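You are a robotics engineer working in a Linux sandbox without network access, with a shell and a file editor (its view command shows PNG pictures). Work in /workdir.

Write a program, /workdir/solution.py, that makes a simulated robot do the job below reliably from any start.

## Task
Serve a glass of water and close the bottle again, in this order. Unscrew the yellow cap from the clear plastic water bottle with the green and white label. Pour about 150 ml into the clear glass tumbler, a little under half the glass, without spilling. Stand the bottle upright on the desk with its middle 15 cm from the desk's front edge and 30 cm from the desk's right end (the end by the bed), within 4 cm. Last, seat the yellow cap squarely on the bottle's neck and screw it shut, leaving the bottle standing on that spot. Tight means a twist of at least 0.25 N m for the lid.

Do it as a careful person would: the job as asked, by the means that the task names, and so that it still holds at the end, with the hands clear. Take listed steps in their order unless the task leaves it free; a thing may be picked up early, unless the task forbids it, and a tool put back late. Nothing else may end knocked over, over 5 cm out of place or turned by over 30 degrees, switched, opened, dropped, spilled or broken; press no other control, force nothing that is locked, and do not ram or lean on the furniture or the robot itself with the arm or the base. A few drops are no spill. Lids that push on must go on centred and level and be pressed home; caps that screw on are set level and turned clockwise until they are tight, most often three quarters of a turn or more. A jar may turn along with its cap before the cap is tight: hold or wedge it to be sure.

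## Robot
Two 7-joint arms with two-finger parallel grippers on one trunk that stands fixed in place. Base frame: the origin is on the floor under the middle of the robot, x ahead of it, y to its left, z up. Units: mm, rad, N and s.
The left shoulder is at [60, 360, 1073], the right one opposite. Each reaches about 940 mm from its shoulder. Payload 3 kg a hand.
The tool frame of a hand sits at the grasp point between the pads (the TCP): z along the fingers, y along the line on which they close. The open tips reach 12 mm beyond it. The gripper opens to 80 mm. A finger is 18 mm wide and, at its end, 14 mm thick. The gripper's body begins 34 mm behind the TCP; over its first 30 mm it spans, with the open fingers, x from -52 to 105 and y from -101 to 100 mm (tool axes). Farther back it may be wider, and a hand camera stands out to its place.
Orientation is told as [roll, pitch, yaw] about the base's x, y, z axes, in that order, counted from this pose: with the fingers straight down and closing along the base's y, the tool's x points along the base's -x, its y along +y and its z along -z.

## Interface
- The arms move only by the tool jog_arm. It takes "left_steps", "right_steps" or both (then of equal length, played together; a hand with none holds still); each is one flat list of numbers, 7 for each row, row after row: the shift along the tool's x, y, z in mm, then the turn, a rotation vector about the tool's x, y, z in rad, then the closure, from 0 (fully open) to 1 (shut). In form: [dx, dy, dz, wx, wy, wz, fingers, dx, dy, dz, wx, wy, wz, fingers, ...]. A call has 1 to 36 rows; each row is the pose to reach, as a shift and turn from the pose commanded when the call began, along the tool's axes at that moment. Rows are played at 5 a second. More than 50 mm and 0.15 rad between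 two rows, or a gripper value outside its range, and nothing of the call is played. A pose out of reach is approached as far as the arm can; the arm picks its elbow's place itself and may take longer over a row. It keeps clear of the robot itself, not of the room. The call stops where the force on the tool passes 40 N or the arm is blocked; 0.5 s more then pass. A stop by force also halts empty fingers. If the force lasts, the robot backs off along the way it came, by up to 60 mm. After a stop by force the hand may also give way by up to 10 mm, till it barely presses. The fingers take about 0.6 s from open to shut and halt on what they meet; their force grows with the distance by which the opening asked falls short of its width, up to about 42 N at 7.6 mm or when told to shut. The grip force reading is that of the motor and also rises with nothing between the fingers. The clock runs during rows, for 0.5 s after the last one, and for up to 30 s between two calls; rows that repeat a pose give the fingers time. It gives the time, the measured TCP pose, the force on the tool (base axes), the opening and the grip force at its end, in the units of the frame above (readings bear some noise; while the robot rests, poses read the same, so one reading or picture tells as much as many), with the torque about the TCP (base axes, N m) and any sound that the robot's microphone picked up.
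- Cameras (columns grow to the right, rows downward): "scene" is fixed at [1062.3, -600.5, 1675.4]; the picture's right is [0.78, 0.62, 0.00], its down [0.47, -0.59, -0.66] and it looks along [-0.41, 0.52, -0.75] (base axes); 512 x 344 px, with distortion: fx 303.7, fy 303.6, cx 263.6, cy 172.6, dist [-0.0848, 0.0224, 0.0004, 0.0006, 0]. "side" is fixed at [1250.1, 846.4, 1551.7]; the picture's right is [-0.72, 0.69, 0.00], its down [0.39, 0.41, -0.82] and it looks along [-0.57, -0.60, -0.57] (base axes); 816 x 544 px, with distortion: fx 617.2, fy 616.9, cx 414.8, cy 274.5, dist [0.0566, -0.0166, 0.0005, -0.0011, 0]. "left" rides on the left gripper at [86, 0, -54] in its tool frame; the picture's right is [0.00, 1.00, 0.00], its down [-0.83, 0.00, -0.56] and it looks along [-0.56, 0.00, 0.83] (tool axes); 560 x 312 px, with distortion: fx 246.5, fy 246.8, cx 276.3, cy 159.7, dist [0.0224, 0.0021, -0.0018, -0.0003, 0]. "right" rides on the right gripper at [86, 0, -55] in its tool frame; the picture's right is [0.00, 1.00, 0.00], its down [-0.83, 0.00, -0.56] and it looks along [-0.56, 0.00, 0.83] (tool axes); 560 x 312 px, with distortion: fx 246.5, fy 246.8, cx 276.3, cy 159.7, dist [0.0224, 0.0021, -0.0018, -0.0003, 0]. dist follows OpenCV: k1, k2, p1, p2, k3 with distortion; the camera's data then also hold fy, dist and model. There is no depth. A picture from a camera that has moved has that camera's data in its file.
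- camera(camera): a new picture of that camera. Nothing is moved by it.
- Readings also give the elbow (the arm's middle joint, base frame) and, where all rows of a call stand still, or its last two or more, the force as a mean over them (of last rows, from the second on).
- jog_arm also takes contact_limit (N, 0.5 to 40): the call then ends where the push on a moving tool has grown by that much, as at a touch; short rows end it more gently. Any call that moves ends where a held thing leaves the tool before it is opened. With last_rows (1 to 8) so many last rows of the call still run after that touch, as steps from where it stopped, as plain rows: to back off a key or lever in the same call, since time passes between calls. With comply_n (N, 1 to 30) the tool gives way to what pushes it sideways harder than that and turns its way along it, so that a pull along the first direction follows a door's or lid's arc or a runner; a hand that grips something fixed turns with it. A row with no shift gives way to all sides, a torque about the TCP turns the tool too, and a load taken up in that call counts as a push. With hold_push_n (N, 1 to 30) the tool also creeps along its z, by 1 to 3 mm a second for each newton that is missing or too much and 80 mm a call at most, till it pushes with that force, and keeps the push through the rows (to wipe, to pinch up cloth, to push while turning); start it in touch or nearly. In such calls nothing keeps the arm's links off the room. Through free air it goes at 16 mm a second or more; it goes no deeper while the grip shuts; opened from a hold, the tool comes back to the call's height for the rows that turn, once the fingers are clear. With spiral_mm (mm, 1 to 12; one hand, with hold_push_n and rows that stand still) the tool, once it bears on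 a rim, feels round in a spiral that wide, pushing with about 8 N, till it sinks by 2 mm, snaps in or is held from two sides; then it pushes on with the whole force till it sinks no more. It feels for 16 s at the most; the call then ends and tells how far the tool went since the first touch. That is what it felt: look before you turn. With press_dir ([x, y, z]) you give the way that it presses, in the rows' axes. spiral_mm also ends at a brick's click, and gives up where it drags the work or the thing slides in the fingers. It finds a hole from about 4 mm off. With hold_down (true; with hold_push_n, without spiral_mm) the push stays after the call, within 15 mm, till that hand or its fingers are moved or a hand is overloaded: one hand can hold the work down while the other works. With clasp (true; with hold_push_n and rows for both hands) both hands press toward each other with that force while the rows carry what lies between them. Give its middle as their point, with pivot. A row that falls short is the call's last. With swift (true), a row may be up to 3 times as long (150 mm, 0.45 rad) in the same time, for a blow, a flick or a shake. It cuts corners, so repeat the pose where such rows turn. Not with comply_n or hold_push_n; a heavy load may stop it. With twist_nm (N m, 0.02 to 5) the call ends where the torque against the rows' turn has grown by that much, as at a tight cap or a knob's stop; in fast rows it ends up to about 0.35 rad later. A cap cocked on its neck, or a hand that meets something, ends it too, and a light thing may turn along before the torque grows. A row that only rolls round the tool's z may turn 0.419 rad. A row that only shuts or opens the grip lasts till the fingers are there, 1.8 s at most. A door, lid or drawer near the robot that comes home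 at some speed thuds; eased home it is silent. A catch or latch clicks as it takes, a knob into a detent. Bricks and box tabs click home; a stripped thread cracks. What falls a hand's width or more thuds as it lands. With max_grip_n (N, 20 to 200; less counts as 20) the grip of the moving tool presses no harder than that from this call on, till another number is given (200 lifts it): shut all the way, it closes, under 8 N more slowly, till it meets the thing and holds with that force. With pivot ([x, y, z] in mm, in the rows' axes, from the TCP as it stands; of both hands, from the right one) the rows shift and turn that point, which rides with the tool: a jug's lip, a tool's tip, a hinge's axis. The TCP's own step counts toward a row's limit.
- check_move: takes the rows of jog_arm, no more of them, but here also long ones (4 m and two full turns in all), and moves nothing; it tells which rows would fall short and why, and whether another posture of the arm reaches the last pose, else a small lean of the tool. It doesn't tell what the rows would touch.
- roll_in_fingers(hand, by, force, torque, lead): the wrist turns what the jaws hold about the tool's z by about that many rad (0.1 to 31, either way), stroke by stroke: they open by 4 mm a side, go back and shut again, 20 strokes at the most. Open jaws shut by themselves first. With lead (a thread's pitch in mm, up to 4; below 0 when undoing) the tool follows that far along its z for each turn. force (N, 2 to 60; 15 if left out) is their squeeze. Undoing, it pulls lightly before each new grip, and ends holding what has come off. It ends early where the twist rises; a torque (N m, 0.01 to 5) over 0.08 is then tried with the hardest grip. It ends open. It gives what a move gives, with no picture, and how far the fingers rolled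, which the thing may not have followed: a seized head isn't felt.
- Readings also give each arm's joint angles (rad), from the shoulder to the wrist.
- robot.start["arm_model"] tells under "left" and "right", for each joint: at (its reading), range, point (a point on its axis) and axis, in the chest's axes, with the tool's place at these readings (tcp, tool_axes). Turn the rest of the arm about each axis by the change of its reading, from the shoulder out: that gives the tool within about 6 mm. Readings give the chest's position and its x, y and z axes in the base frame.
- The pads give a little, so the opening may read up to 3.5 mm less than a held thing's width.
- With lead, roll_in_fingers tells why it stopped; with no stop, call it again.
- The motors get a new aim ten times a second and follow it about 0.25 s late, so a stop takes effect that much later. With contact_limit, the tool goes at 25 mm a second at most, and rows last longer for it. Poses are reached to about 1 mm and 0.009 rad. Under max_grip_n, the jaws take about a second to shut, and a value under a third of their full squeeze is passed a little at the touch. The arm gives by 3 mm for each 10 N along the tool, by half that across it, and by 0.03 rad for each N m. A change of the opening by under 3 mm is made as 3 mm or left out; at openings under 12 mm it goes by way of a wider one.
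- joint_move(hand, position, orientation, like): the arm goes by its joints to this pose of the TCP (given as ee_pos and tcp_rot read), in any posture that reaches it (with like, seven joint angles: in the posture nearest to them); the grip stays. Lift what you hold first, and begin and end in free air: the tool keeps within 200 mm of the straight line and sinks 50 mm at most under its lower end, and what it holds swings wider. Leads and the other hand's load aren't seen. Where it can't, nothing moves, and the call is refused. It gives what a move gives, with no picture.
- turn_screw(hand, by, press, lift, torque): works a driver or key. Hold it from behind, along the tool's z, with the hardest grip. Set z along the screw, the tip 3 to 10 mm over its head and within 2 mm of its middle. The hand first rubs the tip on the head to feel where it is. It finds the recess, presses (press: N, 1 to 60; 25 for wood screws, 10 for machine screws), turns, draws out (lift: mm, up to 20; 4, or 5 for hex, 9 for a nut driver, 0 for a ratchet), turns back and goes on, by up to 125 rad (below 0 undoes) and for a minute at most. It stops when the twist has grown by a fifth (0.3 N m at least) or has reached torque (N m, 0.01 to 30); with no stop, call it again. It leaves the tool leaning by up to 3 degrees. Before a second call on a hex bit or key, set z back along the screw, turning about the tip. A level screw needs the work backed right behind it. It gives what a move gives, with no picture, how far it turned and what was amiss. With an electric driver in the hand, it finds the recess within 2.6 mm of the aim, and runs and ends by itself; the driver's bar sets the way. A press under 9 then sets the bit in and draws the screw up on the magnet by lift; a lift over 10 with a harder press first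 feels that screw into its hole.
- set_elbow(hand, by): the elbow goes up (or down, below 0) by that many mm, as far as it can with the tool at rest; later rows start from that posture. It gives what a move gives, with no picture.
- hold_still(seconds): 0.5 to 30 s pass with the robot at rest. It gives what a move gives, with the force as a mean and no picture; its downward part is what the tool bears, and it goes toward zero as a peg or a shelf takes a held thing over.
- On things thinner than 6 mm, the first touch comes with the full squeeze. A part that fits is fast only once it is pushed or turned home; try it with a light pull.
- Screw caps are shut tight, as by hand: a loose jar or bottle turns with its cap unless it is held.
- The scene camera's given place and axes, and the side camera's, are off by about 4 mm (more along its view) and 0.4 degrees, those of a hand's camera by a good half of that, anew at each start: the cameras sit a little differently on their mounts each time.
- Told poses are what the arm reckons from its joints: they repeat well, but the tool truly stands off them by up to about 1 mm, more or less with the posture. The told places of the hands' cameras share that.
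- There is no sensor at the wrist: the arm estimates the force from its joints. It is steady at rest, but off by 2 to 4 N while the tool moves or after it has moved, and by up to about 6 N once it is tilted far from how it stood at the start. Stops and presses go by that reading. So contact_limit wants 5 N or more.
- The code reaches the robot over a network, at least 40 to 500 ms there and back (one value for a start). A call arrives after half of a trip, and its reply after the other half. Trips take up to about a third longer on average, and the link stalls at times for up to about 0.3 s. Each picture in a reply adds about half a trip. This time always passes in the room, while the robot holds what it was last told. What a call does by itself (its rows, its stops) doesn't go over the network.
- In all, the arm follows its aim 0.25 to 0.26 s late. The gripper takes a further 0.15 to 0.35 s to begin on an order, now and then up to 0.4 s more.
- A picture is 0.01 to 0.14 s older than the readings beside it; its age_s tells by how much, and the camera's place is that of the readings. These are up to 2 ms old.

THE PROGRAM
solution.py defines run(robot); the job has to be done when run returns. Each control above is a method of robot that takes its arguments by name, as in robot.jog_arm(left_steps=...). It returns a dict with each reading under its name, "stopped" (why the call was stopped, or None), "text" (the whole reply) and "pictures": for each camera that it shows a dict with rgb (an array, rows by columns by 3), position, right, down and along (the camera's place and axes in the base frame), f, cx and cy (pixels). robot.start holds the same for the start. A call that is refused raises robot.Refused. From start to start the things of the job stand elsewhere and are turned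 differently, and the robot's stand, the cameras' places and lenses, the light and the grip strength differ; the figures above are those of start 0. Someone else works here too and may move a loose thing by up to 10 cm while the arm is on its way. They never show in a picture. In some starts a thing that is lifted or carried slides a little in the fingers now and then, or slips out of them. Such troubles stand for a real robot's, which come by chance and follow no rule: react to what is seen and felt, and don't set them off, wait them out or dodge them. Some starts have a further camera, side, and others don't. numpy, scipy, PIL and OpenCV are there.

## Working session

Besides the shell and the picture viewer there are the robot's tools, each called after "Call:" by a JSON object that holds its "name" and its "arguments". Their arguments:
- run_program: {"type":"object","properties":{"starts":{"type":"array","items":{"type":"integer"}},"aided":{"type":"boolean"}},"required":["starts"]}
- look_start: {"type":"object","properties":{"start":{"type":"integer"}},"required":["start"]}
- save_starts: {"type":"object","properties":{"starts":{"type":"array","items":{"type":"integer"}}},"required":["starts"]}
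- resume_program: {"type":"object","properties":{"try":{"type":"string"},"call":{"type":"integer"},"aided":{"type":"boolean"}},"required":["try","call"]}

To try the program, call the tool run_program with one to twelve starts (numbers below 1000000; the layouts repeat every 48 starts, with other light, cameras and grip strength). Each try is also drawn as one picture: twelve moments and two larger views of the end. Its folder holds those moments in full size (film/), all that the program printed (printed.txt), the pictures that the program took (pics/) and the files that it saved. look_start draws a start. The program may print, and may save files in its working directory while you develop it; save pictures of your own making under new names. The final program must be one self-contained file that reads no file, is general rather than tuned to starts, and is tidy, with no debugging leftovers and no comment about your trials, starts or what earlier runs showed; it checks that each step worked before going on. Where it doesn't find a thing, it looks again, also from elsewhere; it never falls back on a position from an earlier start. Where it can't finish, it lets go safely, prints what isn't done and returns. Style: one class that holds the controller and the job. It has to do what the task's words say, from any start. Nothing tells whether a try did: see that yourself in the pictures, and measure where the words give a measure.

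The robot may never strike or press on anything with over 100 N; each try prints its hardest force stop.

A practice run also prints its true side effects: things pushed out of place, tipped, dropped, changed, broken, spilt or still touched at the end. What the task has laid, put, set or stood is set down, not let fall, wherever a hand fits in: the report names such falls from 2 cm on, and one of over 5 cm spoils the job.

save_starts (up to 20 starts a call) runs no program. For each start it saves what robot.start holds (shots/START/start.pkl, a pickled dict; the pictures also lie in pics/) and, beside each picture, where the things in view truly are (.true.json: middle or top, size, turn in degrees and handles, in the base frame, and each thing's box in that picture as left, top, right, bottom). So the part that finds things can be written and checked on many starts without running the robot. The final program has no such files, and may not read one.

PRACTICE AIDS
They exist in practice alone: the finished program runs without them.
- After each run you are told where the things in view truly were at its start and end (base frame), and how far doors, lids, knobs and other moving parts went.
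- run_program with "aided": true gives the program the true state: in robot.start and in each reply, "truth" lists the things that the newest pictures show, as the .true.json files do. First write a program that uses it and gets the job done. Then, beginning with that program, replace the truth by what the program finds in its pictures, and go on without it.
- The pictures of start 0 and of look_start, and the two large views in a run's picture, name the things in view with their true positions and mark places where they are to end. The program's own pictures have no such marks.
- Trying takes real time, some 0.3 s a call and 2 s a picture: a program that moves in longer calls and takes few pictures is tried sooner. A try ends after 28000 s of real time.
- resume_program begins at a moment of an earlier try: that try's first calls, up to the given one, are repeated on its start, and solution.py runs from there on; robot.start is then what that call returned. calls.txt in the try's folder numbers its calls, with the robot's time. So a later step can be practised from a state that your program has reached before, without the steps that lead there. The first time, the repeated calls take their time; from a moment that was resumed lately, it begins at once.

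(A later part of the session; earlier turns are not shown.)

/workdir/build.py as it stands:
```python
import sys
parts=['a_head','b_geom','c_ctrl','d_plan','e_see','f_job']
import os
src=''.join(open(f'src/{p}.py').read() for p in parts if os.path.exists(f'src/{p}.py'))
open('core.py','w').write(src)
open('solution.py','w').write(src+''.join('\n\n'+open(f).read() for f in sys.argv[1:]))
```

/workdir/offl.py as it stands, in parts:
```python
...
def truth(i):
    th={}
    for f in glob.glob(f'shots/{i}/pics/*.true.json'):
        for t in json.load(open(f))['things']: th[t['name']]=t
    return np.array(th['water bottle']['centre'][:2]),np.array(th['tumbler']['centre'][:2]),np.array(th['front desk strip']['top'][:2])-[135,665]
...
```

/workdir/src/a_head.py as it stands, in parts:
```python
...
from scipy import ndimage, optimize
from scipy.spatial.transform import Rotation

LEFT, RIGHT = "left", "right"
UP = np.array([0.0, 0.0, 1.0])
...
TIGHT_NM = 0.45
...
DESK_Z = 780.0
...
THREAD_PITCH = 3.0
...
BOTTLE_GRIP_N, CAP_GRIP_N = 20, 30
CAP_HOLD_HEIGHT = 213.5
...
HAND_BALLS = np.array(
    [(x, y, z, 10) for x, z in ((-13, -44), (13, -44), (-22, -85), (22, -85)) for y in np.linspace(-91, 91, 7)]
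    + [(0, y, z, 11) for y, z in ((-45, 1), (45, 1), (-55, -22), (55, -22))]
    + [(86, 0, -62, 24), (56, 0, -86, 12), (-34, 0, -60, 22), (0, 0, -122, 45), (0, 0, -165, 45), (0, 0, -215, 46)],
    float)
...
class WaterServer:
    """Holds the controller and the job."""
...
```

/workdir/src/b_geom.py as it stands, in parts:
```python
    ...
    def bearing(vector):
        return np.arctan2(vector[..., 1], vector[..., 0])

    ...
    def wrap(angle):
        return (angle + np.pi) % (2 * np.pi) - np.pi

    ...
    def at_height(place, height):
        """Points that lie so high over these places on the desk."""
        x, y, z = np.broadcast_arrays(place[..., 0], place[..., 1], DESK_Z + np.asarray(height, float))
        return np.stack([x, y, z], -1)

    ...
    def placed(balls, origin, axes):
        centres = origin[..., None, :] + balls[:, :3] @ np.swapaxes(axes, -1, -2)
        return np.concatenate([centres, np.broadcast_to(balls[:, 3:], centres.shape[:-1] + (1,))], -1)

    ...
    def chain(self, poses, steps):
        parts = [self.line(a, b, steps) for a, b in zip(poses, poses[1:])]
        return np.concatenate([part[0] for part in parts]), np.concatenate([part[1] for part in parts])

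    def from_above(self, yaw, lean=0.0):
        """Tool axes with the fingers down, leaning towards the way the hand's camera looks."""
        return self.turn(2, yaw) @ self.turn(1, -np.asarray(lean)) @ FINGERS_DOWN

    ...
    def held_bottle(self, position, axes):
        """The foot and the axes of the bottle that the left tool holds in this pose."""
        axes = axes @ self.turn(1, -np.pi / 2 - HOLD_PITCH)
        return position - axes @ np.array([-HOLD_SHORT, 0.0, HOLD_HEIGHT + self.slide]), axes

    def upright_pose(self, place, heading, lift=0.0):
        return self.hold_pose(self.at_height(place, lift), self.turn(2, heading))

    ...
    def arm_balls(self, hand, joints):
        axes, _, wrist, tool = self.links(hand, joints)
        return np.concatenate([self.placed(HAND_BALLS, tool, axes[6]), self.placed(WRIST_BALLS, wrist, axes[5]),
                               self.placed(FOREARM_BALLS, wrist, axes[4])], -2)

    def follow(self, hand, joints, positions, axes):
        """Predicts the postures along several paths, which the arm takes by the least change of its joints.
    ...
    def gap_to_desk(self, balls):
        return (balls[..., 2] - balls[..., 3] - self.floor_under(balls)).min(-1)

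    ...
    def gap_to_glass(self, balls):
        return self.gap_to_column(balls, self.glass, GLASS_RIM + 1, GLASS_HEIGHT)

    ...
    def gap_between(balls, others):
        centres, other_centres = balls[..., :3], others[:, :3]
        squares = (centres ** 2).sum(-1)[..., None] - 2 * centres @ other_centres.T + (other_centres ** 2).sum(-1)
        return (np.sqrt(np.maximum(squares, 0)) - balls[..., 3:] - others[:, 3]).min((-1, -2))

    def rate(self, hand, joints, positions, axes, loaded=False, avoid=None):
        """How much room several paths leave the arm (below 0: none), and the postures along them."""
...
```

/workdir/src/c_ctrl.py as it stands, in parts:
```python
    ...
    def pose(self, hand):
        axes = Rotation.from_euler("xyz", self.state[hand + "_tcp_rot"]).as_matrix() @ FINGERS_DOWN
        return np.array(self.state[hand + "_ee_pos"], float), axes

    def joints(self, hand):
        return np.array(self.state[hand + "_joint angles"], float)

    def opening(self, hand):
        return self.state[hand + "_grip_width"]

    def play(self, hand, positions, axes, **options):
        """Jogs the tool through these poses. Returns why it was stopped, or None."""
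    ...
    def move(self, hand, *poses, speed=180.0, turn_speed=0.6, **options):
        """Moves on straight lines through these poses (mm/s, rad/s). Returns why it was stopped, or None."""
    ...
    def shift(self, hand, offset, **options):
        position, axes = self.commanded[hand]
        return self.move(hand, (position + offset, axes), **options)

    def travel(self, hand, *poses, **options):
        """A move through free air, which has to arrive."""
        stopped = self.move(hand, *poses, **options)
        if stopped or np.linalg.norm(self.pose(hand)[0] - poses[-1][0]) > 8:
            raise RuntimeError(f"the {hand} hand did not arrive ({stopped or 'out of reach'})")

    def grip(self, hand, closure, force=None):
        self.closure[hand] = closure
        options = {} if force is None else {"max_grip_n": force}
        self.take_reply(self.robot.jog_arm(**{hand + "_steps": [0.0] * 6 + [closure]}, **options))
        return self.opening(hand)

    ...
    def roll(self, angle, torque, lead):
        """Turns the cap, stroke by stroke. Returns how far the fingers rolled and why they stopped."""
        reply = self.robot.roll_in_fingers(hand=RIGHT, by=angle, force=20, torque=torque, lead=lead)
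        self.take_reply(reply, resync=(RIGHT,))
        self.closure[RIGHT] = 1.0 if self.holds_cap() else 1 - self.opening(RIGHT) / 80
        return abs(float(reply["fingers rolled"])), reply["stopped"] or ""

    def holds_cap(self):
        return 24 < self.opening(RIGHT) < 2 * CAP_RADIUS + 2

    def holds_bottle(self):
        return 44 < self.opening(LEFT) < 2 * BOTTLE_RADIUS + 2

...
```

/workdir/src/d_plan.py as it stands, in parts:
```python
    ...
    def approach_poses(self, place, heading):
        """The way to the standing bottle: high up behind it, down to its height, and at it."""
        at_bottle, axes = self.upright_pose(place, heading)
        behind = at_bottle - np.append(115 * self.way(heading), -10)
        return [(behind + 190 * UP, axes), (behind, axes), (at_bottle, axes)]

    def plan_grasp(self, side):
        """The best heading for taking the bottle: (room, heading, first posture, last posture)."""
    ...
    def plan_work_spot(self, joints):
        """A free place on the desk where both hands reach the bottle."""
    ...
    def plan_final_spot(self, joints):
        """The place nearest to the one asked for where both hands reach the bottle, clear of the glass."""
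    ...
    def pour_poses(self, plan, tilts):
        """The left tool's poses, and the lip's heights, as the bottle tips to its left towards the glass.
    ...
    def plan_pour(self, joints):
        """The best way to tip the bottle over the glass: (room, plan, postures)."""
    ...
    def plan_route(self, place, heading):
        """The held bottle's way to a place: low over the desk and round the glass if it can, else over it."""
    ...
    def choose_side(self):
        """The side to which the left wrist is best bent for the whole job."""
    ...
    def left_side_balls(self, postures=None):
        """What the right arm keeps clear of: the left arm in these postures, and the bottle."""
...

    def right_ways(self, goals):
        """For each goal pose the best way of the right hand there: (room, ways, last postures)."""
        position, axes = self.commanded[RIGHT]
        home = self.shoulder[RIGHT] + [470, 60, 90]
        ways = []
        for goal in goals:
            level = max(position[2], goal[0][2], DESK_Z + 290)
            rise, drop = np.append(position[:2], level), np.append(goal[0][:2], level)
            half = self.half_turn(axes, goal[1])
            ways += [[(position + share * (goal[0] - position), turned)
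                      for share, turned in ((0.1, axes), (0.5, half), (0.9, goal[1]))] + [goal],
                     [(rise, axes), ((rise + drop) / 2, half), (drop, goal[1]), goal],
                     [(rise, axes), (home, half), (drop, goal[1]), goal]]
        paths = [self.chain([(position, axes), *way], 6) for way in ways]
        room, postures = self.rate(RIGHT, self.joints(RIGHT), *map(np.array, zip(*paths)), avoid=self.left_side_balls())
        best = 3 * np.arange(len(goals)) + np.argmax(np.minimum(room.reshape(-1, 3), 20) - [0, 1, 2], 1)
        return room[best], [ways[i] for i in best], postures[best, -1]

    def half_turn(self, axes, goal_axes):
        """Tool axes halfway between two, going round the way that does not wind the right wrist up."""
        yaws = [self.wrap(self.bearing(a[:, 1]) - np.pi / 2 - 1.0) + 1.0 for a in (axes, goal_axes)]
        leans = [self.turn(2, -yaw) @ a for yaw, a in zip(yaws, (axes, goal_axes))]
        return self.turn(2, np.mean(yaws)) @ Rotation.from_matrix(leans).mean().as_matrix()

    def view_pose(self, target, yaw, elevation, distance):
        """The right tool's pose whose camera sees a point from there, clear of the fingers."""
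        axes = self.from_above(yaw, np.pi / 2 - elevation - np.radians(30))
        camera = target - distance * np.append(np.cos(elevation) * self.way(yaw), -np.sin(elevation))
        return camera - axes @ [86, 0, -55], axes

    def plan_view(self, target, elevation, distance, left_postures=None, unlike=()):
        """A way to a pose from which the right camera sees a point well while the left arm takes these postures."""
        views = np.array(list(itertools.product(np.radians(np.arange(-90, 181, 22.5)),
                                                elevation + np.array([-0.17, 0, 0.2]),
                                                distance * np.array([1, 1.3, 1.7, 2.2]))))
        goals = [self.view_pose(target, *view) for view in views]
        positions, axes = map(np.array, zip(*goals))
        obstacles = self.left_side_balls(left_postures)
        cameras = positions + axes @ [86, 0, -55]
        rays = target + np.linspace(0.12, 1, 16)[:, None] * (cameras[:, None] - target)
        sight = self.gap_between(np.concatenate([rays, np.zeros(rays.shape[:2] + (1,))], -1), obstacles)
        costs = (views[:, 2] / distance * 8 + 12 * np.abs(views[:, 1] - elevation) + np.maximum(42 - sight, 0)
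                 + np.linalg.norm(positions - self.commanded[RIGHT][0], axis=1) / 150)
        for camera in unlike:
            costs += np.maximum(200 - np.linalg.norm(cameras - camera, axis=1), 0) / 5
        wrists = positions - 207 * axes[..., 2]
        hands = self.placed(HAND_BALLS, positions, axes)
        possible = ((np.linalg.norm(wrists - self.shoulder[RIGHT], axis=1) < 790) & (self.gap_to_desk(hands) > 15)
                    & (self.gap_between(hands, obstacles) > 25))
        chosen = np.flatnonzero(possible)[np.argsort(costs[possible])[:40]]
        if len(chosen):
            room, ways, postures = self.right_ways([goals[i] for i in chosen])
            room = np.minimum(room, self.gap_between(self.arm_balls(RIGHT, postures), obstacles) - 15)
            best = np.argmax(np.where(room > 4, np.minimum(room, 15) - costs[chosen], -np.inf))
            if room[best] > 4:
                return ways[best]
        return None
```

```bash
cd /workdir/src; python3 - <<'E'
s=open('d_plan.py').read()
a=s.index("    def right_ways(self, goals):");b=s.index("    def view_pose(")
s=s[:a]+'''    def right_ways(self, goals):
        """For each goal (position, yaw, lean) the right hand's best way there: (room, ways, last postures)."""
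        position, axes = self.commanded[RIGHT]
        wound = self.bearing(position - self.shoulder[RIGHT]) - self.joints(RIGHT)[6]
        yaw = wound + self.wrap(self.bearing(axes[:, 1]) - np.pi / 2 - wound)
        lean = np.arctan2(axes[:2, 2] @ self.way(yaw), -axes[2, 2])
        home = self.shoulder[RIGHT] + [470, 60, 90]
        shares = np.array([0.1, 0.5, 0.9, 1.0])
        ways = []
        for goal, goal_yaw, goal_lean in goals:
            level = max(position[2], goal[2], DESK_Z + 290)
            rise, drop = np.append(position[:2], level), np.append(goal[:2], level)
            turns = self.from_above(yaw + shares * (goal_yaw - yaw), lean + shares * (goal_lean - lean))
            for corners in (position + shares[:, None] * (goal - position), (rise, (rise + drop) / 2, drop, goal),
                            (rise, home, drop, goal)):
                ways.append(list(zip(corners, turns)))
        paths = [self.chain([(position, axes), *way], 6) for way in ways]
        room, postures = self.rate(RIGHT, self.joints(RIGHT), *map(np.array, zip(*paths)), avoid=self.left_side_balls())
        best = 3 * np.arange(len(goals)) + np.argmax(np.minimum(room.reshape(-1, 3), 20) - [0, 1, 2], 1)
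        return room[best], [ways[i] for i in best], postures[best, -1]

'''+s[b:]
a=s.index("    def view_pose(")
s=s[:a]+'''    def plan_view(self, target, elevation, distance, left_postures=None, unlike=()):
        """A way to a pose from which the right camera sees a point well while the left arm takes these postures."""
        yaws, elevations, distances = np.array(list(itertools.product(
            np.radians(np.arange(-90, 181, 22.5)), elevation + np.array([-0.12, 0, 0.2]),
            distance * np.array([1, 1.3, 1.7, 2.2])))).T
        leans = np.radians(60) - elevations  # keeps the point clear of the fingers in the picture
        axes = self.from_above(yaws, leans)
        cameras = target + distances[:, None] * np.column_stack([-np.cos(elevations)[:, None] * self.way(yaws),
                                                                 np.sin(elevations)])
        positions = cameras - axes @ [86, 0, -55]
        obstacles = self.left_side_balls(left_postures)
        rays = target + np.linspace(0.12, 1, 16)[:, None] * (cameras[:, None] - target)
        sight = self.gap_between(np.concatenate([rays, np.zeros(rays.shape[:2] + (1,))], -1), obstacles)
        costs = (12 * distances / distance + 20 * np.abs(elevations - elevation) + np.maximum(42 - sight, 0)
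                 + np.linalg.norm(positions - self.commanded[RIGHT][0], axis=1) / 150)
        for camera in unlike:
            costs += np.maximum(200 - np.linalg.norm(cameras - camera, axis=1), 0) / 5
        wrists = positions - 207 * axes[..., 2]
        hands = self.placed(HAND_BALLS, positions, axes)
        possible = ((np.linalg.norm(wrists - self.shoulder[RIGHT], axis=1) < 790) & (self.gap_to_desk(hands) > 15)
                    & (self.gap_between(hands, obstacles) > 25))
        chosen = np.flatnonzero(possible)[np.argsort(costs[possible])[:40]]
        if len(chosen):
            room, ways, postures = self.right_ways([(positions[i], yaws[i], leans[i]) for i in chosen])
            room = np.minimum(room, self.gap_between(self.arm_balls(RIGHT, postures), obstacles) - 15)
            best = np.argmax(np.where(room > 4, np.minimum(room, 12) - costs[chosen], -np.inf))
            if room[best] > 4:
                return ways[best]
        return None

'''
s=s.replace("return [(behind + 190 * UP, axes), (behind, axes), (at_bottle, axes)]","return [(behind - np.append(90 * self.way(heading), -225), axes), (behind, axes), (at_bottle, axes)]")
open('d_plan.py','w').write(s)
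E
cat > f_job.py <<'E'
    # ---------------------------------------------------------------- handling the bottle

    def go_right(self, position, yaws, lean=0.0):
        """Brings the right hand to a place, with the first of these yaws that leaves it room enough."""
        room, ways, _ = self.right_ways([(position, yaw, lean) for yaw in yaws])
        best = np.argmax(np.minimum(room, 10) - 0.1 * np.arange(len(yaws)))
        if room[best] < 0:
            raise RuntimeError("the right hand finds no free way")
        self.travel(RIGHT, *ways[best])
        return yaws[best]

    def park_right(self):
        self.go_right(self.shoulder[RIGHT] + [500, -30, 70], [0.7])

    def take_bottle(self, side):
        room, heading, posture, _ = self.plan_grasp(side)
        high, behind, _ = self.approach_poses(self.bottle, heading)
        self.swing(LEFT, high, posture)
        self.travel(LEFT, behind)
        self.bottle = self.sight_bottle()
        at_bottle, axes = self.upright_pose(self.bottle, heading)
        self.travel(LEFT, (at_bottle - np.append(55 * self.way(heading), -3), axes), speed=90)
        self.bottle = self.sight_bottle()
        self.travel(LEFT, self.upright_pose(self.bottle, heading), speed=50)
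        self.heading = heading
        self.grip(LEFT, 1.0, BOTTLE_GRIP_N)
        if not self.holds_bottle():
            raise RuntimeError("no bottle")
        self.holding = True
        self.note_hold()

    def carry(self, place, heading):
        positions, axes = self.plan_route(place, heading)
        self.travel(LEFT, (positions[0], axes[0]), speed=45)
        self.check_hold()
        length = np.linalg.norm(np.diff(positions, axis=0), axis=1).sum()
        swing = Rotation.from_matrix(axes[-1] @ axes[0].T).magnitude()
        self.glide(positions, axes, max(length / 70, swing / 0.3))
        self.heading = heading
        self.check_hold()

    def glide(self, positions, axes, seconds):
        """Moves the left hand along a path, starting and stopping gently."""
        steps = int(np.ceil(5 * seconds)) + 3
        speeds = np.minimum(np.minimum(np.arange(1, steps + 1), np.arange(steps, 0, -1)), 3)
        at = np.cumsum(speeds) / speeds.sum() * (len(positions) - 1)
        knots = np.arange(len(positions))
        stopped = self.play(LEFT, np.stack([np.interp(at, knots, column) for column in positions.T], -1),
                            Slerp(knots, Rotation.from_matrix(axes))(np.minimum(at, knots[-1])).as_matrix())
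        if stopped:
            raise RuntimeError(stopped)

    def stand(self, place):
        self.move(LEFT, self.upright_pose(place, self.heading, 14), speed=45)
        self.move(LEFT, self.upright_pose(place, self.heading, -7), speed=12, contact_limit=5)
        self.bottle = place
        self.grip(LEFT, 0.0)
        self.slide = 0.0
        self.travel(LEFT, self.upright_pose(place, self.heading), speed=30)
        self.grip(LEFT, 1.0, BOTTLE_GRIP_N)
        self.note_hold()

    def cap_yaws(self):
        """Yaws at which the right camera sees the neck past the left hand and the wrist can turn both ways."""
        middle = self.bearing(self.bottle - self.shoulder[RIGHT][:2]) + 0.4
        yaws = middle + self.wrap(self.heading + np.radians([90, -90, 120, -120, 60, -60]) - middle)
        return yaws[np.argsort(np.abs(yaws - middle) + [0, 0, 0.8, 0.8, 1.0, 1.0])]

    # ---------------------------------------------------------------- the job

    def open_bottle(self):
        self.park_right()
        self.take_bottle(self.choose_side())
        _, place, heading, _ = self.plan_work_spot(self.joints(LEFT))
        if np.linalg.norm(place - self.bottle) > 1 or self.gap_to_glass(self.arm_balls(LEFT, self.joints(LEFT))) < 5:
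            self.carry(place, heading)
            self.stand(place)
        self.closure[RIGHT] = 0.35
        yaw = self.go_right(self.at_height(self.bottle, CAP_HOLD_HEIGHT + 50), self.cap_yaws())
        place = self.sight_cap()
        self.travel(RIGHT, (self.at_height(place, CAP_HOLD_HEIGHT + 22), self.from_above(yaw)), speed=60)
        place = self.sight_cap()
        self.travel(RIGHT, (self.at_height(place, CAP_HOLD_HEIGHT), self.from_above(yaw)), speed=25, contact_limit=8)
        self.sight_cap()
        for _ in range(3):
            _, why = self.roll(-9.0, 1.5, -THREAD_PITCH)
            if self.holds_cap():
                break
        else:
            raise RuntimeError("the cap does not come off")
        self.grip(RIGHT, 1.0, CAP_GRIP_N)
        self.shift(RIGHT, 14 * UP, speed=25)
        self.sight_neck()
        self.shift(RIGHT, 26 * UP, speed=50)
        self.sight_neck()

    def pour(self):
        _, plan, postures = self.plan_pour(self.joints(LEFT))
        start = self.held_bottle(*[pose[0] for pose in self.pour_poses(plan, np.zeros(1))[:2]])[0][:2]
        route = self.follow(LEFT, self.joints(LEFT), *[path[None, ::4] for path in self.plan_route(start, plan[0])])[0][0]
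        way = self.plan_view(self.at_height(self.glass, 50), 0.45, 240, np.vstack([route, postures[::2]]))
        self.travel(RIGHT, *way)
        self.check_glass()
        self.carry(start, plan[0])
        self.check_glass()
        tilt = np.radians(58)
        self.glide(*self.pour_poses(plan, np.linspace(0, tilt, 30))[:2], 4.0)
        self.check_hold()
        tilt = self.meter(plan, tilt)
        self.glide(*self.pour_poses(plan, np.linspace(tilt, 0, 40))[:2], 3.5)
        self.check_hold()
        self.check_glass()

    def stand_on_spot(self):
        self.park_right()
        _, place, heading, _ = self.plan_final_spot(self.joints(LEFT))
        self.carry(place, heading)
        self.stand(place)

    def close_bottle(self):
        yaw = self.go_right(self.at_height(self.bottle, CAP_HOLD_HEIGHT + 45), self.cap_yaws())
        self.shift(RIGHT, self.sight_neck() - 24 * UP, speed=50)
        self.shift(RIGHT, self.sight_neck(), speed=20)
        self.sight_neck()
        self.shift(RIGHT, -25 * UP, speed=8, contact_limit=5)
        self.sight_neck()
        self.roll(12.0, TIGHT_NM, THREAD_PITCH)
        self.sight_cap()
        self.shift(RIGHT, 50 * UP, speed=60)
        self.grip(LEFT, 0.0)
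        self.holding = False
        high, behind, _ = self.approach_poses(self.bottle, self.heading)
        self.travel(LEFT, behind, speed=60)
        self.travel(LEFT, high)
        self.sight_cap()
        self.park_right()

    def serve(self):
        self.survey()
        self.open_bottle()
        self.pour()
        self.stand_on_spot()
        self.close_bottle()


def run(robot):
    WaterServer(robot).serve()
E
sed -i 's/from scipy.spatial.transform import Rotation$/from scipy.spatial.transform import Rotation, Slerp/' a_head.py
cd ..; cat > dev1.py <<'E'
import pickle, sys, traceback
np.set_printoptions(precision=1,suppress=True,linewidth=200)
LOG=open('log.txt','w')
def log(*a): print(*a,file=LOG,flush=True)
class Base(WaterServer):
    def __init__(s,robot):
        s.truth={};s.n=0;super().__init__(robot)
    def take_reply(s,r,resync=()):
        for t in (r.get('truth') or []):
            o=s.truth.get(t['name'])
            if o and t['name']=='tumbler' and np.linalg.norm(np.subtract(o['centre'],t['centre']))>1.8: log('!! GLASS MOVED',o['centre'],t['centre'],r['t'])
            s.truth[t['name']]=t
        x=' | '.join(l for l in r['text'].split('\n') if not l.startswith(('left_','right_','chest','t:','left joints','right joints')))
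        if x: log('   t',r['t'],x[:230],'L',r['left_ee_pos'],r['left_grip_width'],'R',r['right_ee_pos'],r['right_grip_width'])
        return super().take_reply(r,resync)
    def picture(s,c,tag=None):
        p=super().picture(c);tag=tag or sys._getframe(1).f_code.co_name;s.n+=1
        pickle.dump(dict(pic=p,st={k:v for k,v in s.state.items() if k not in('text','truth','arm_model')},truth={k:v for k,v in s.truth.items() if k in('water bottle','tumbler','lid','front desk strip')},slide=s.slide,hold=s.held_bottle(*s.pose(LEFT))),open(f'{s.n:03d}_{tag}_{c}.pkl','wb'))
        return p
    def tc(s,n): return np.array(s.truth[n]['centre'])
    def inhand(s):
        f,A=s.held_bottle(*s.pose(LEFT));return A.T@(s.tc('water bottle')-f)-[0,0,106.5],s.truth['water bottle']['tilt'],round(np.degrees(np.arccos(A[2,2])),1)
    def capinhand(s):
        p,A=s.pose(RIGHT);return A.T@(s.tc('lid')-p),s.truth['lid']['tilt'],round(np.degrees(np.arccos(-A[2,2])),1)
class Aided(Base):
    def survey(s):
        s.corner=np.array(s.truth['front desk strip']['top'][:2])-[135,665];s.glass=s.tc('tumbler')[:2];s.bottle=s.tc('water bottle')[:2]
        s.travel(RIGHT,(np.array([610.,-170,1190]),s.from_above(0.)));s.picture(RIGHT)
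        s.travel(LEFT,(np.array([610.,290,1200]),s.from_above(0.)));s.picture(LEFT)
        s.travel(RIGHT,(np.array([720.,-200,1140]),s.from_above(-1.4)));s.picture(RIGHT)
        s.travel(RIGHT,(np.array([700.,-200,1120]),s.from_above(1.3)));s.picture(RIGHT)
        way=s.plan_view(s.at_height(s.glass,50),0.95,290)
        if way: s.travel(RIGHT,*way);s.picture(RIGHT,'close')
        s.glass=s.tc('tumbler')[:2];s.bottle=s.tc('water bottle')[:2]
    def sight_bottle(s):
        s.picture(LEFT);b=s.tc('water bottle')[:2]
        if np.linalg.norm(b-s.bottle)>2: log('!! BOTTLE MOVED',s.bottle,b,s.state['t'])
        return b
    def note_hold(s): s.picture(LEFT);log('hold',s.state['t'],*s.inhand(),s.opening(LEFT),s.state['left_finger_force'])
    def check_hold(s): s.picture(LEFT);log('chk ',s.state['t'],*s.inhand(),s.opening(LEFT),np.round(s.joints(LEFT),2).tolist())
    def sight_cap(s): s.picture(RIGHT);log('cap ',s.state['t'],s.tc('lid'),s.truth['lid']['tilt'],s.tc('water bottle'),s.truth['water bottle']['tilt'],s.pose(RIGHT)[0]);return s.tc('lid')[:2]
    def sight_neck(s):
        s.picture(RIGHT);d=s.tc('water bottle')-s.tc('lid');log('neck',s.state['t'],d,*s.capinhand(),s.tc('water bottle'),s.truth['water bottle']['tilt']);return d*[1,1,0]
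    def check_glass(s): s.picture(RIGHT);log('glass',s.state['t'],s.tc('tumbler'),*s.capinhand());s.glass=s.tc('tumbler')[:2]
    def meter(s,plan,tilt):
        s.picture(RIGHT,'m');data=[];tot=0;prev=None
        while tilt<np.radians(95):
            step=np.radians(4 if tot<4 and tilt<np.radians(69) else 2)
            t0=s.state['t'];s.play(LEFT,*s.pour_poses(plan,tilt+step*np.array([.5,1]))[:2]);tilt+=step
            S=[(s.state['t'],s.state['left_contact_force'][2])]
            for k in range(4 if tilt>np.radians(69) else 2):
                s.take_reply(s.robot.hold_still(seconds=1.));S.append((s.state['t'],s.state['left_mean force'][2]))
            s.picture(RIGHT,'m');th=s.inhand();data.append((t0,np.degrees(tilt),th,S,s.n,s.state['t']))
            d=(S[-1][1]-S[1][1])*102;tot=max(0,tot+(d*1.75 if d>5 else 0));log('pour',round(np.degrees(tilt)),*th,[x[1] for x in S],round(tot))
            if tot>135: break
        pickle.dump(data,open('meter.pkl','wb'));return tilt
def run(robot):
    try: Aided(robot).serve();print('finished')
    except Exception: log(traceback.format_exc());print(traceback.format_exc()[-300:])
E
python3 build.py dev1.py
```

```text
(no output)
```

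Call:
{"name": "run_program", "arguments": {"starts": [0,8], "aided": true}}

```text
start 0: the program ran to its end; ended at 2 s after 2 calls; force stops 0; side effects: none; picture: runs/008_start0/film.png
truly, at the start (base frame, mm): water bottle middle [736.0, 247.0, 886.0], turned 18.0 degrees; tumbler middle [823.0, -245.0, 826.0], turned 112.0 degrees; front desk strip top [705.0, 135.0, 780.0], turned -90.0 degrees; lid middle [736.0, 247.0, 990.0], turned 18.0 degrees
truly, at the end (base frame, mm): water bottle middle [736.0, 247.0, 886.0], turned 18.0 degrees; tumbler middle [823.0, -245.0, 826.0], turned 112.0 degrees; front desk strip top [705.0, 135.0, 780.0], turned -90.0 degrees; lid middle [736.0, 247.0, 990.0], turned 18.0 degrees
amera))["pictures"][camera]
           ~~~~~~~~~~~~~~~^^^^^^^^^^^^^^^^^^^^^^^^^^^^^^^^^^
  File "solution.py", line 697, in take_reply
    if x: log('   t',r['t'],x[:230],'L',r['left_ee_pos'],r['left_grip_width'],'R',r['right_ee_pos'],r['right_grip_width'])
                     ~^^^^^
KeyError: 't'

start 8: the program ran to its end; ended at 2 s after 2 calls; force stops 0; side effects: none; picture: runs/008_start8/film.png
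truly, at the start (base frame, mm): water bottle middle [715.0, 103.0, 886.0], turned 150.0 degrees; tumbler middle [861.0, -8.0, 826.0], turned -75.0 degrees; front desk strip top [805.0, 135.0, 780.0], turned -90.0 degrees; lid middle [715.0, 103.0, 990.0], turned 150.0 degrees
truly, at the end (base frame, mm): water bottle middle [715.0, 103.0, 886.0], turned 150.0 degrees; tumbler middle [861.0, -8.0, 826.0], turned -75.0 degrees; front desk strip top [805.0, 135.0, 780.0], turned -90.0 degrees; lid middle [715.0, 103.0, 990.0], turned 150.0 degrees
amera))["pictures"][camera]
           ~~~~~~~~~~~~~~~^^^^^^^^^^^^^^^^^^^^^^^^^^^^^^^^^^
  File "solution.py", line 697, in take_reply
    if x: log('   t',r['t'],x[:230],'L',r['left_ee_pos'],r['left_grip_width'],'R',r['right_ee_pos'],r['right_grip_width'])
                     ~^^^^^
KeyError: 't'
```

```bash
cd /workdir && ls -la . src && cat build.py dev1.py
```

```text
.:
total 184
drwxr-xr-x  8 agent agent  4096 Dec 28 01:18 .
drwxr-xr-x 22 root  root   4096 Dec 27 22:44 ..
-rw-r--r--  1 agent agent  2638 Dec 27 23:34 _dev.py
-rw-r--r--  1 agent agent  1480 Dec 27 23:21 _e1.py
-rw-r--r--  1 agent agent  1948 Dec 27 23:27 _e2.py
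-rw-r--r--  1 agent agent  2018 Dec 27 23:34 _e3.py
-rw-r--r--  1 agent agent  2901 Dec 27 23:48 _e4.py
-rw-r--r--  1 agent agent  2270 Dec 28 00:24 _e5.py
-rw-r--r--  1 agent agent  3488 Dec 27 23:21 _kin.py
-rw-r--r--  1 agent agent   288 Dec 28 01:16 build.py
-rw-r--r--  1 agent agent 36691 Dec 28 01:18 core.py
-rw-r--r--  1 agent agent  4339 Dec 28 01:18 dev1.py
-rw-r--r--  1 agent agent  4359 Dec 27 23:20 kin.py
-rw-r--r--  1 agent agent   725 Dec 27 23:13 kin0.py
-rw-r--r--  1 agent agent   824 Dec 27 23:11 mont.py
-rw-r--r--  1 agent agent  1142 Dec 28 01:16 offl.py
drwxr-xr-x  2 agent agent  4096 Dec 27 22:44 pics
-rw-r--r--  1 agent agent   180 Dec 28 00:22 pk.py
drwxr-xr-x  9 agent agent  4096 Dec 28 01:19 runs
drwxr-xr-x 38 agent agent  4096 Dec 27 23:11 shots
-rw-r--r--  1 agent agent 41032 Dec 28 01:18 solution.py
drwxr-xr-x  2 agent agent  4096 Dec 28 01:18 src
drwxr-xr-x  3 agent agent  4096 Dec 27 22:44 start0
-rw-r--r--  1 agent agent  1515 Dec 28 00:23 t1.py
-rw-r--r--  1 agent agent  1058 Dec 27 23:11 tab.py
drwxr-xr-x  2 agent agent  4096 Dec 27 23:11 view

src:
total 56
drwxr-xr-x 2 agent agent  4096 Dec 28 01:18 .
drwxr-xr-x 8 agent agent  4096 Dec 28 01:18 ..
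-rw-r--r-- 1 agent agent  3201 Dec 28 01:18 a_head.py
-rw-r--r-- 1 agent agent  8507 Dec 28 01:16 b_geom.py
-rw-r--r-- 1 agent agent  4350 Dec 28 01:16 c_ctrl.py
-rw-r--r-- 1 agent agent 14040 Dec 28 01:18 d_plan.py
-rw-r--r-- 1 agent agent  6593 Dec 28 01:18 f_job.py
import sys
parts=['a_head','b_geom','c_ctrl','d_plan','e_see','f_job']
import os
src=''.join(open(f'src/{p}.py').read() for p in parts if os.path.exists(f'src/{p}.py'))
open('core.py','w').write(src)
open('solution.py','w').write(src+''.join('\n\n'+open(f).read() for f in sys.argv[1:]))
import pickle, sys, traceback
np.set_printoptions(precision=1,suppress=True,linewidth=200)
LOG=open('log.txt','w')
def log(*a): print(*a,file=LOG,flush=True)
class Base(WaterServer):
    def __init__(s,robot):
        s.truth={};s.n=0;super().__init__(robot)
    def take_reply(s,r,resync=()):
        for t in (r.get('truth') or []):
            o=s.truth.get(t['name'])
            if o and t['name']=='tumbler' and np.linalg.norm(np.subtract(o['centre'],t['centre']))>1.8: log('!! GLASS MOVED',o['centre'],t['centre'],r['t'])
            s.truth[t['name']]=t
        x=' | '.join(l for l in r['text'].split('\n') if not l.startswith(('left_','right_','chest','t:','left joints','right joints')))
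        if x: log('   t',r['t'],x[:230],'L',r['left_ee_pos'],r['left_grip_width'],'R',r['right_ee_pos'],r['right_grip_width'])
        return super().take_reply(r,resync)
    def picture(s,c,tag=None):
        p=super().picture(c);tag=tag or sys._getframe(1).f_code.co_name;s.n+=1
        pickle.dump(dict(pic=p,st={k:v for k,v in s.state.items() if k not in('text','truth','arm_model')},truth={k:v for k,v in s.truth.items() if k in('water bottle','tumbler','lid','front desk strip')},slide=s.slide,hold=s.held_bottle(*s.pose(LEFT))),open(f'{s.n:03d}_{tag}_{c}.pkl','wb'))
        return p
    def tc(s,n): return np.array(s.truth[n]['centre'])
    def inhand(s):
        f,A=s.held_bottle(*s.pose(LEFT));return A.T@(s.tc('water bottle')-f)-[0,0,106.5],s.truth['water bottle']['tilt'],round(np.degrees(np.arccos(A[2,2])),1)
    def capinhand(s):
        p,A=s.pose(RIGHT);return A.T@(s.tc('lid')-p),s.truth['lid']['tilt'],round(np.degrees(np.arccos(-A[2,2])),1)
class Aided(Base):
    def survey(s):
        s.corner=np.array(s.truth['front desk strip']['top'][:2])-[135,665];s.glass=s.tc('tumbler')[:2];s.bottle=s.tc('water bottle')[:2]
        s.travel(RIGHT,(np.array([610.,-170,1190]),s.from_above(0.)));s.picture(RIGHT)
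        s.travel(LEFT,(np.array([610.,290,1200]),s.from_above(0.)));s.picture(LEFT)
        s.travel(RIGHT,(np.array([720.,-200,1140]),s.from_above(-1.4)));s.picture(RIGHT)
        s.travel(RIGHT,(np.array([700.,-200,1120]),s.from_above(1.3)));s.picture(RIGHT)
        way=s.plan_view(s.at_height(s.glass,50),0.95,290)
        if way: s.travel(RIGHT,*way);s.picture(RIGHT,'close')
        s.glass=s.tc('tumbler')[:2];s.bottle=s.tc('water bottle')[:2]
    def sight_bottle(s):
        s.picture(LEFT);b=s.tc('water bottle')[:2]
        if np.linalg.norm(b-s.bottle)>2: log('!! BOTTLE MOVED',s.bottle,b,s.state['t'])
        return b
    def note_hold(s): s.picture(LEFT);log('hold',s.state['t'],*s.inhand(),s.opening(LEFT),s.state['left_finger_force'])
    def check_hold(s): s.picture(LEFT);log('chk ',s.state['t'],*s.inhand(),s.opening(LEFT),np.round(s.joints(LEFT),2).tolist())
    def sight_cap(s): s.picture(RIGHT);log('cap ',s.state['t'],s.tc('lid'),s.truth['lid']['tilt'],s.tc('water bottle'),s.truth['water bottle']['tilt'],s.pose(RIGHT)[0]);return s.tc('lid')[:2]
    def sight_neck(s):
        s.picture(RIGHT);d=s.tc('water bottle')-s.tc('lid');log('neck',s.state['t'],d,*s.capinhand(),s.tc('water bottle'),s.truth['water bottle']['tilt']);return d*[1,1,0]
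    def check_glass(s): s.picture(RIGHT);log('glass',s.state['t'],s.tc('tumbler'),*s.capinhand());s.glass=s.tc('tumbler')[:2]
    def meter(s,plan,tilt):
        s.picture(RIGHT,'m');data=[];tot=0;prev=None
        while tilt<np.radians(95):
            step=np.radians(4 if tot<4 and tilt<np.radians(69) else 2)
            t0=s.state['t'];s.play(LEFT,*s.pour_poses(plan,tilt+step*np.array([.5,1]))[:2]);tilt+=step
            S=[(s.state['t'],s.state['left_contact_force'][2])]
            for k in range(4 if tilt>np.radians(69) else 2):
                s.take_reply(s.robot.hold_still(seconds=1.));S.append((s.state['t'],s.state['left_mean force'][2]))
            s.picture(RIGHT,'m');th=s.inhand();data.append((t0,np.degrees(tilt),th,S,s.n,s.state['t']))
            d=(S[-1][1]-S[1][1])*102;tot=max(0,tot+(d*1.75 if d>5 else 0));log('pour',round(np.degrees(tilt)),*th,[x[1] for x in S],round(tot))
            if tot>135: break
        pickle.dump(data,open('meter.pkl','wb'));return tilt
def run(robot):
    try: Aided(robot).serve();print('finished')
    except Exception: log(traceback.format_exc());print(traceback.format_exc()[-300:])
```

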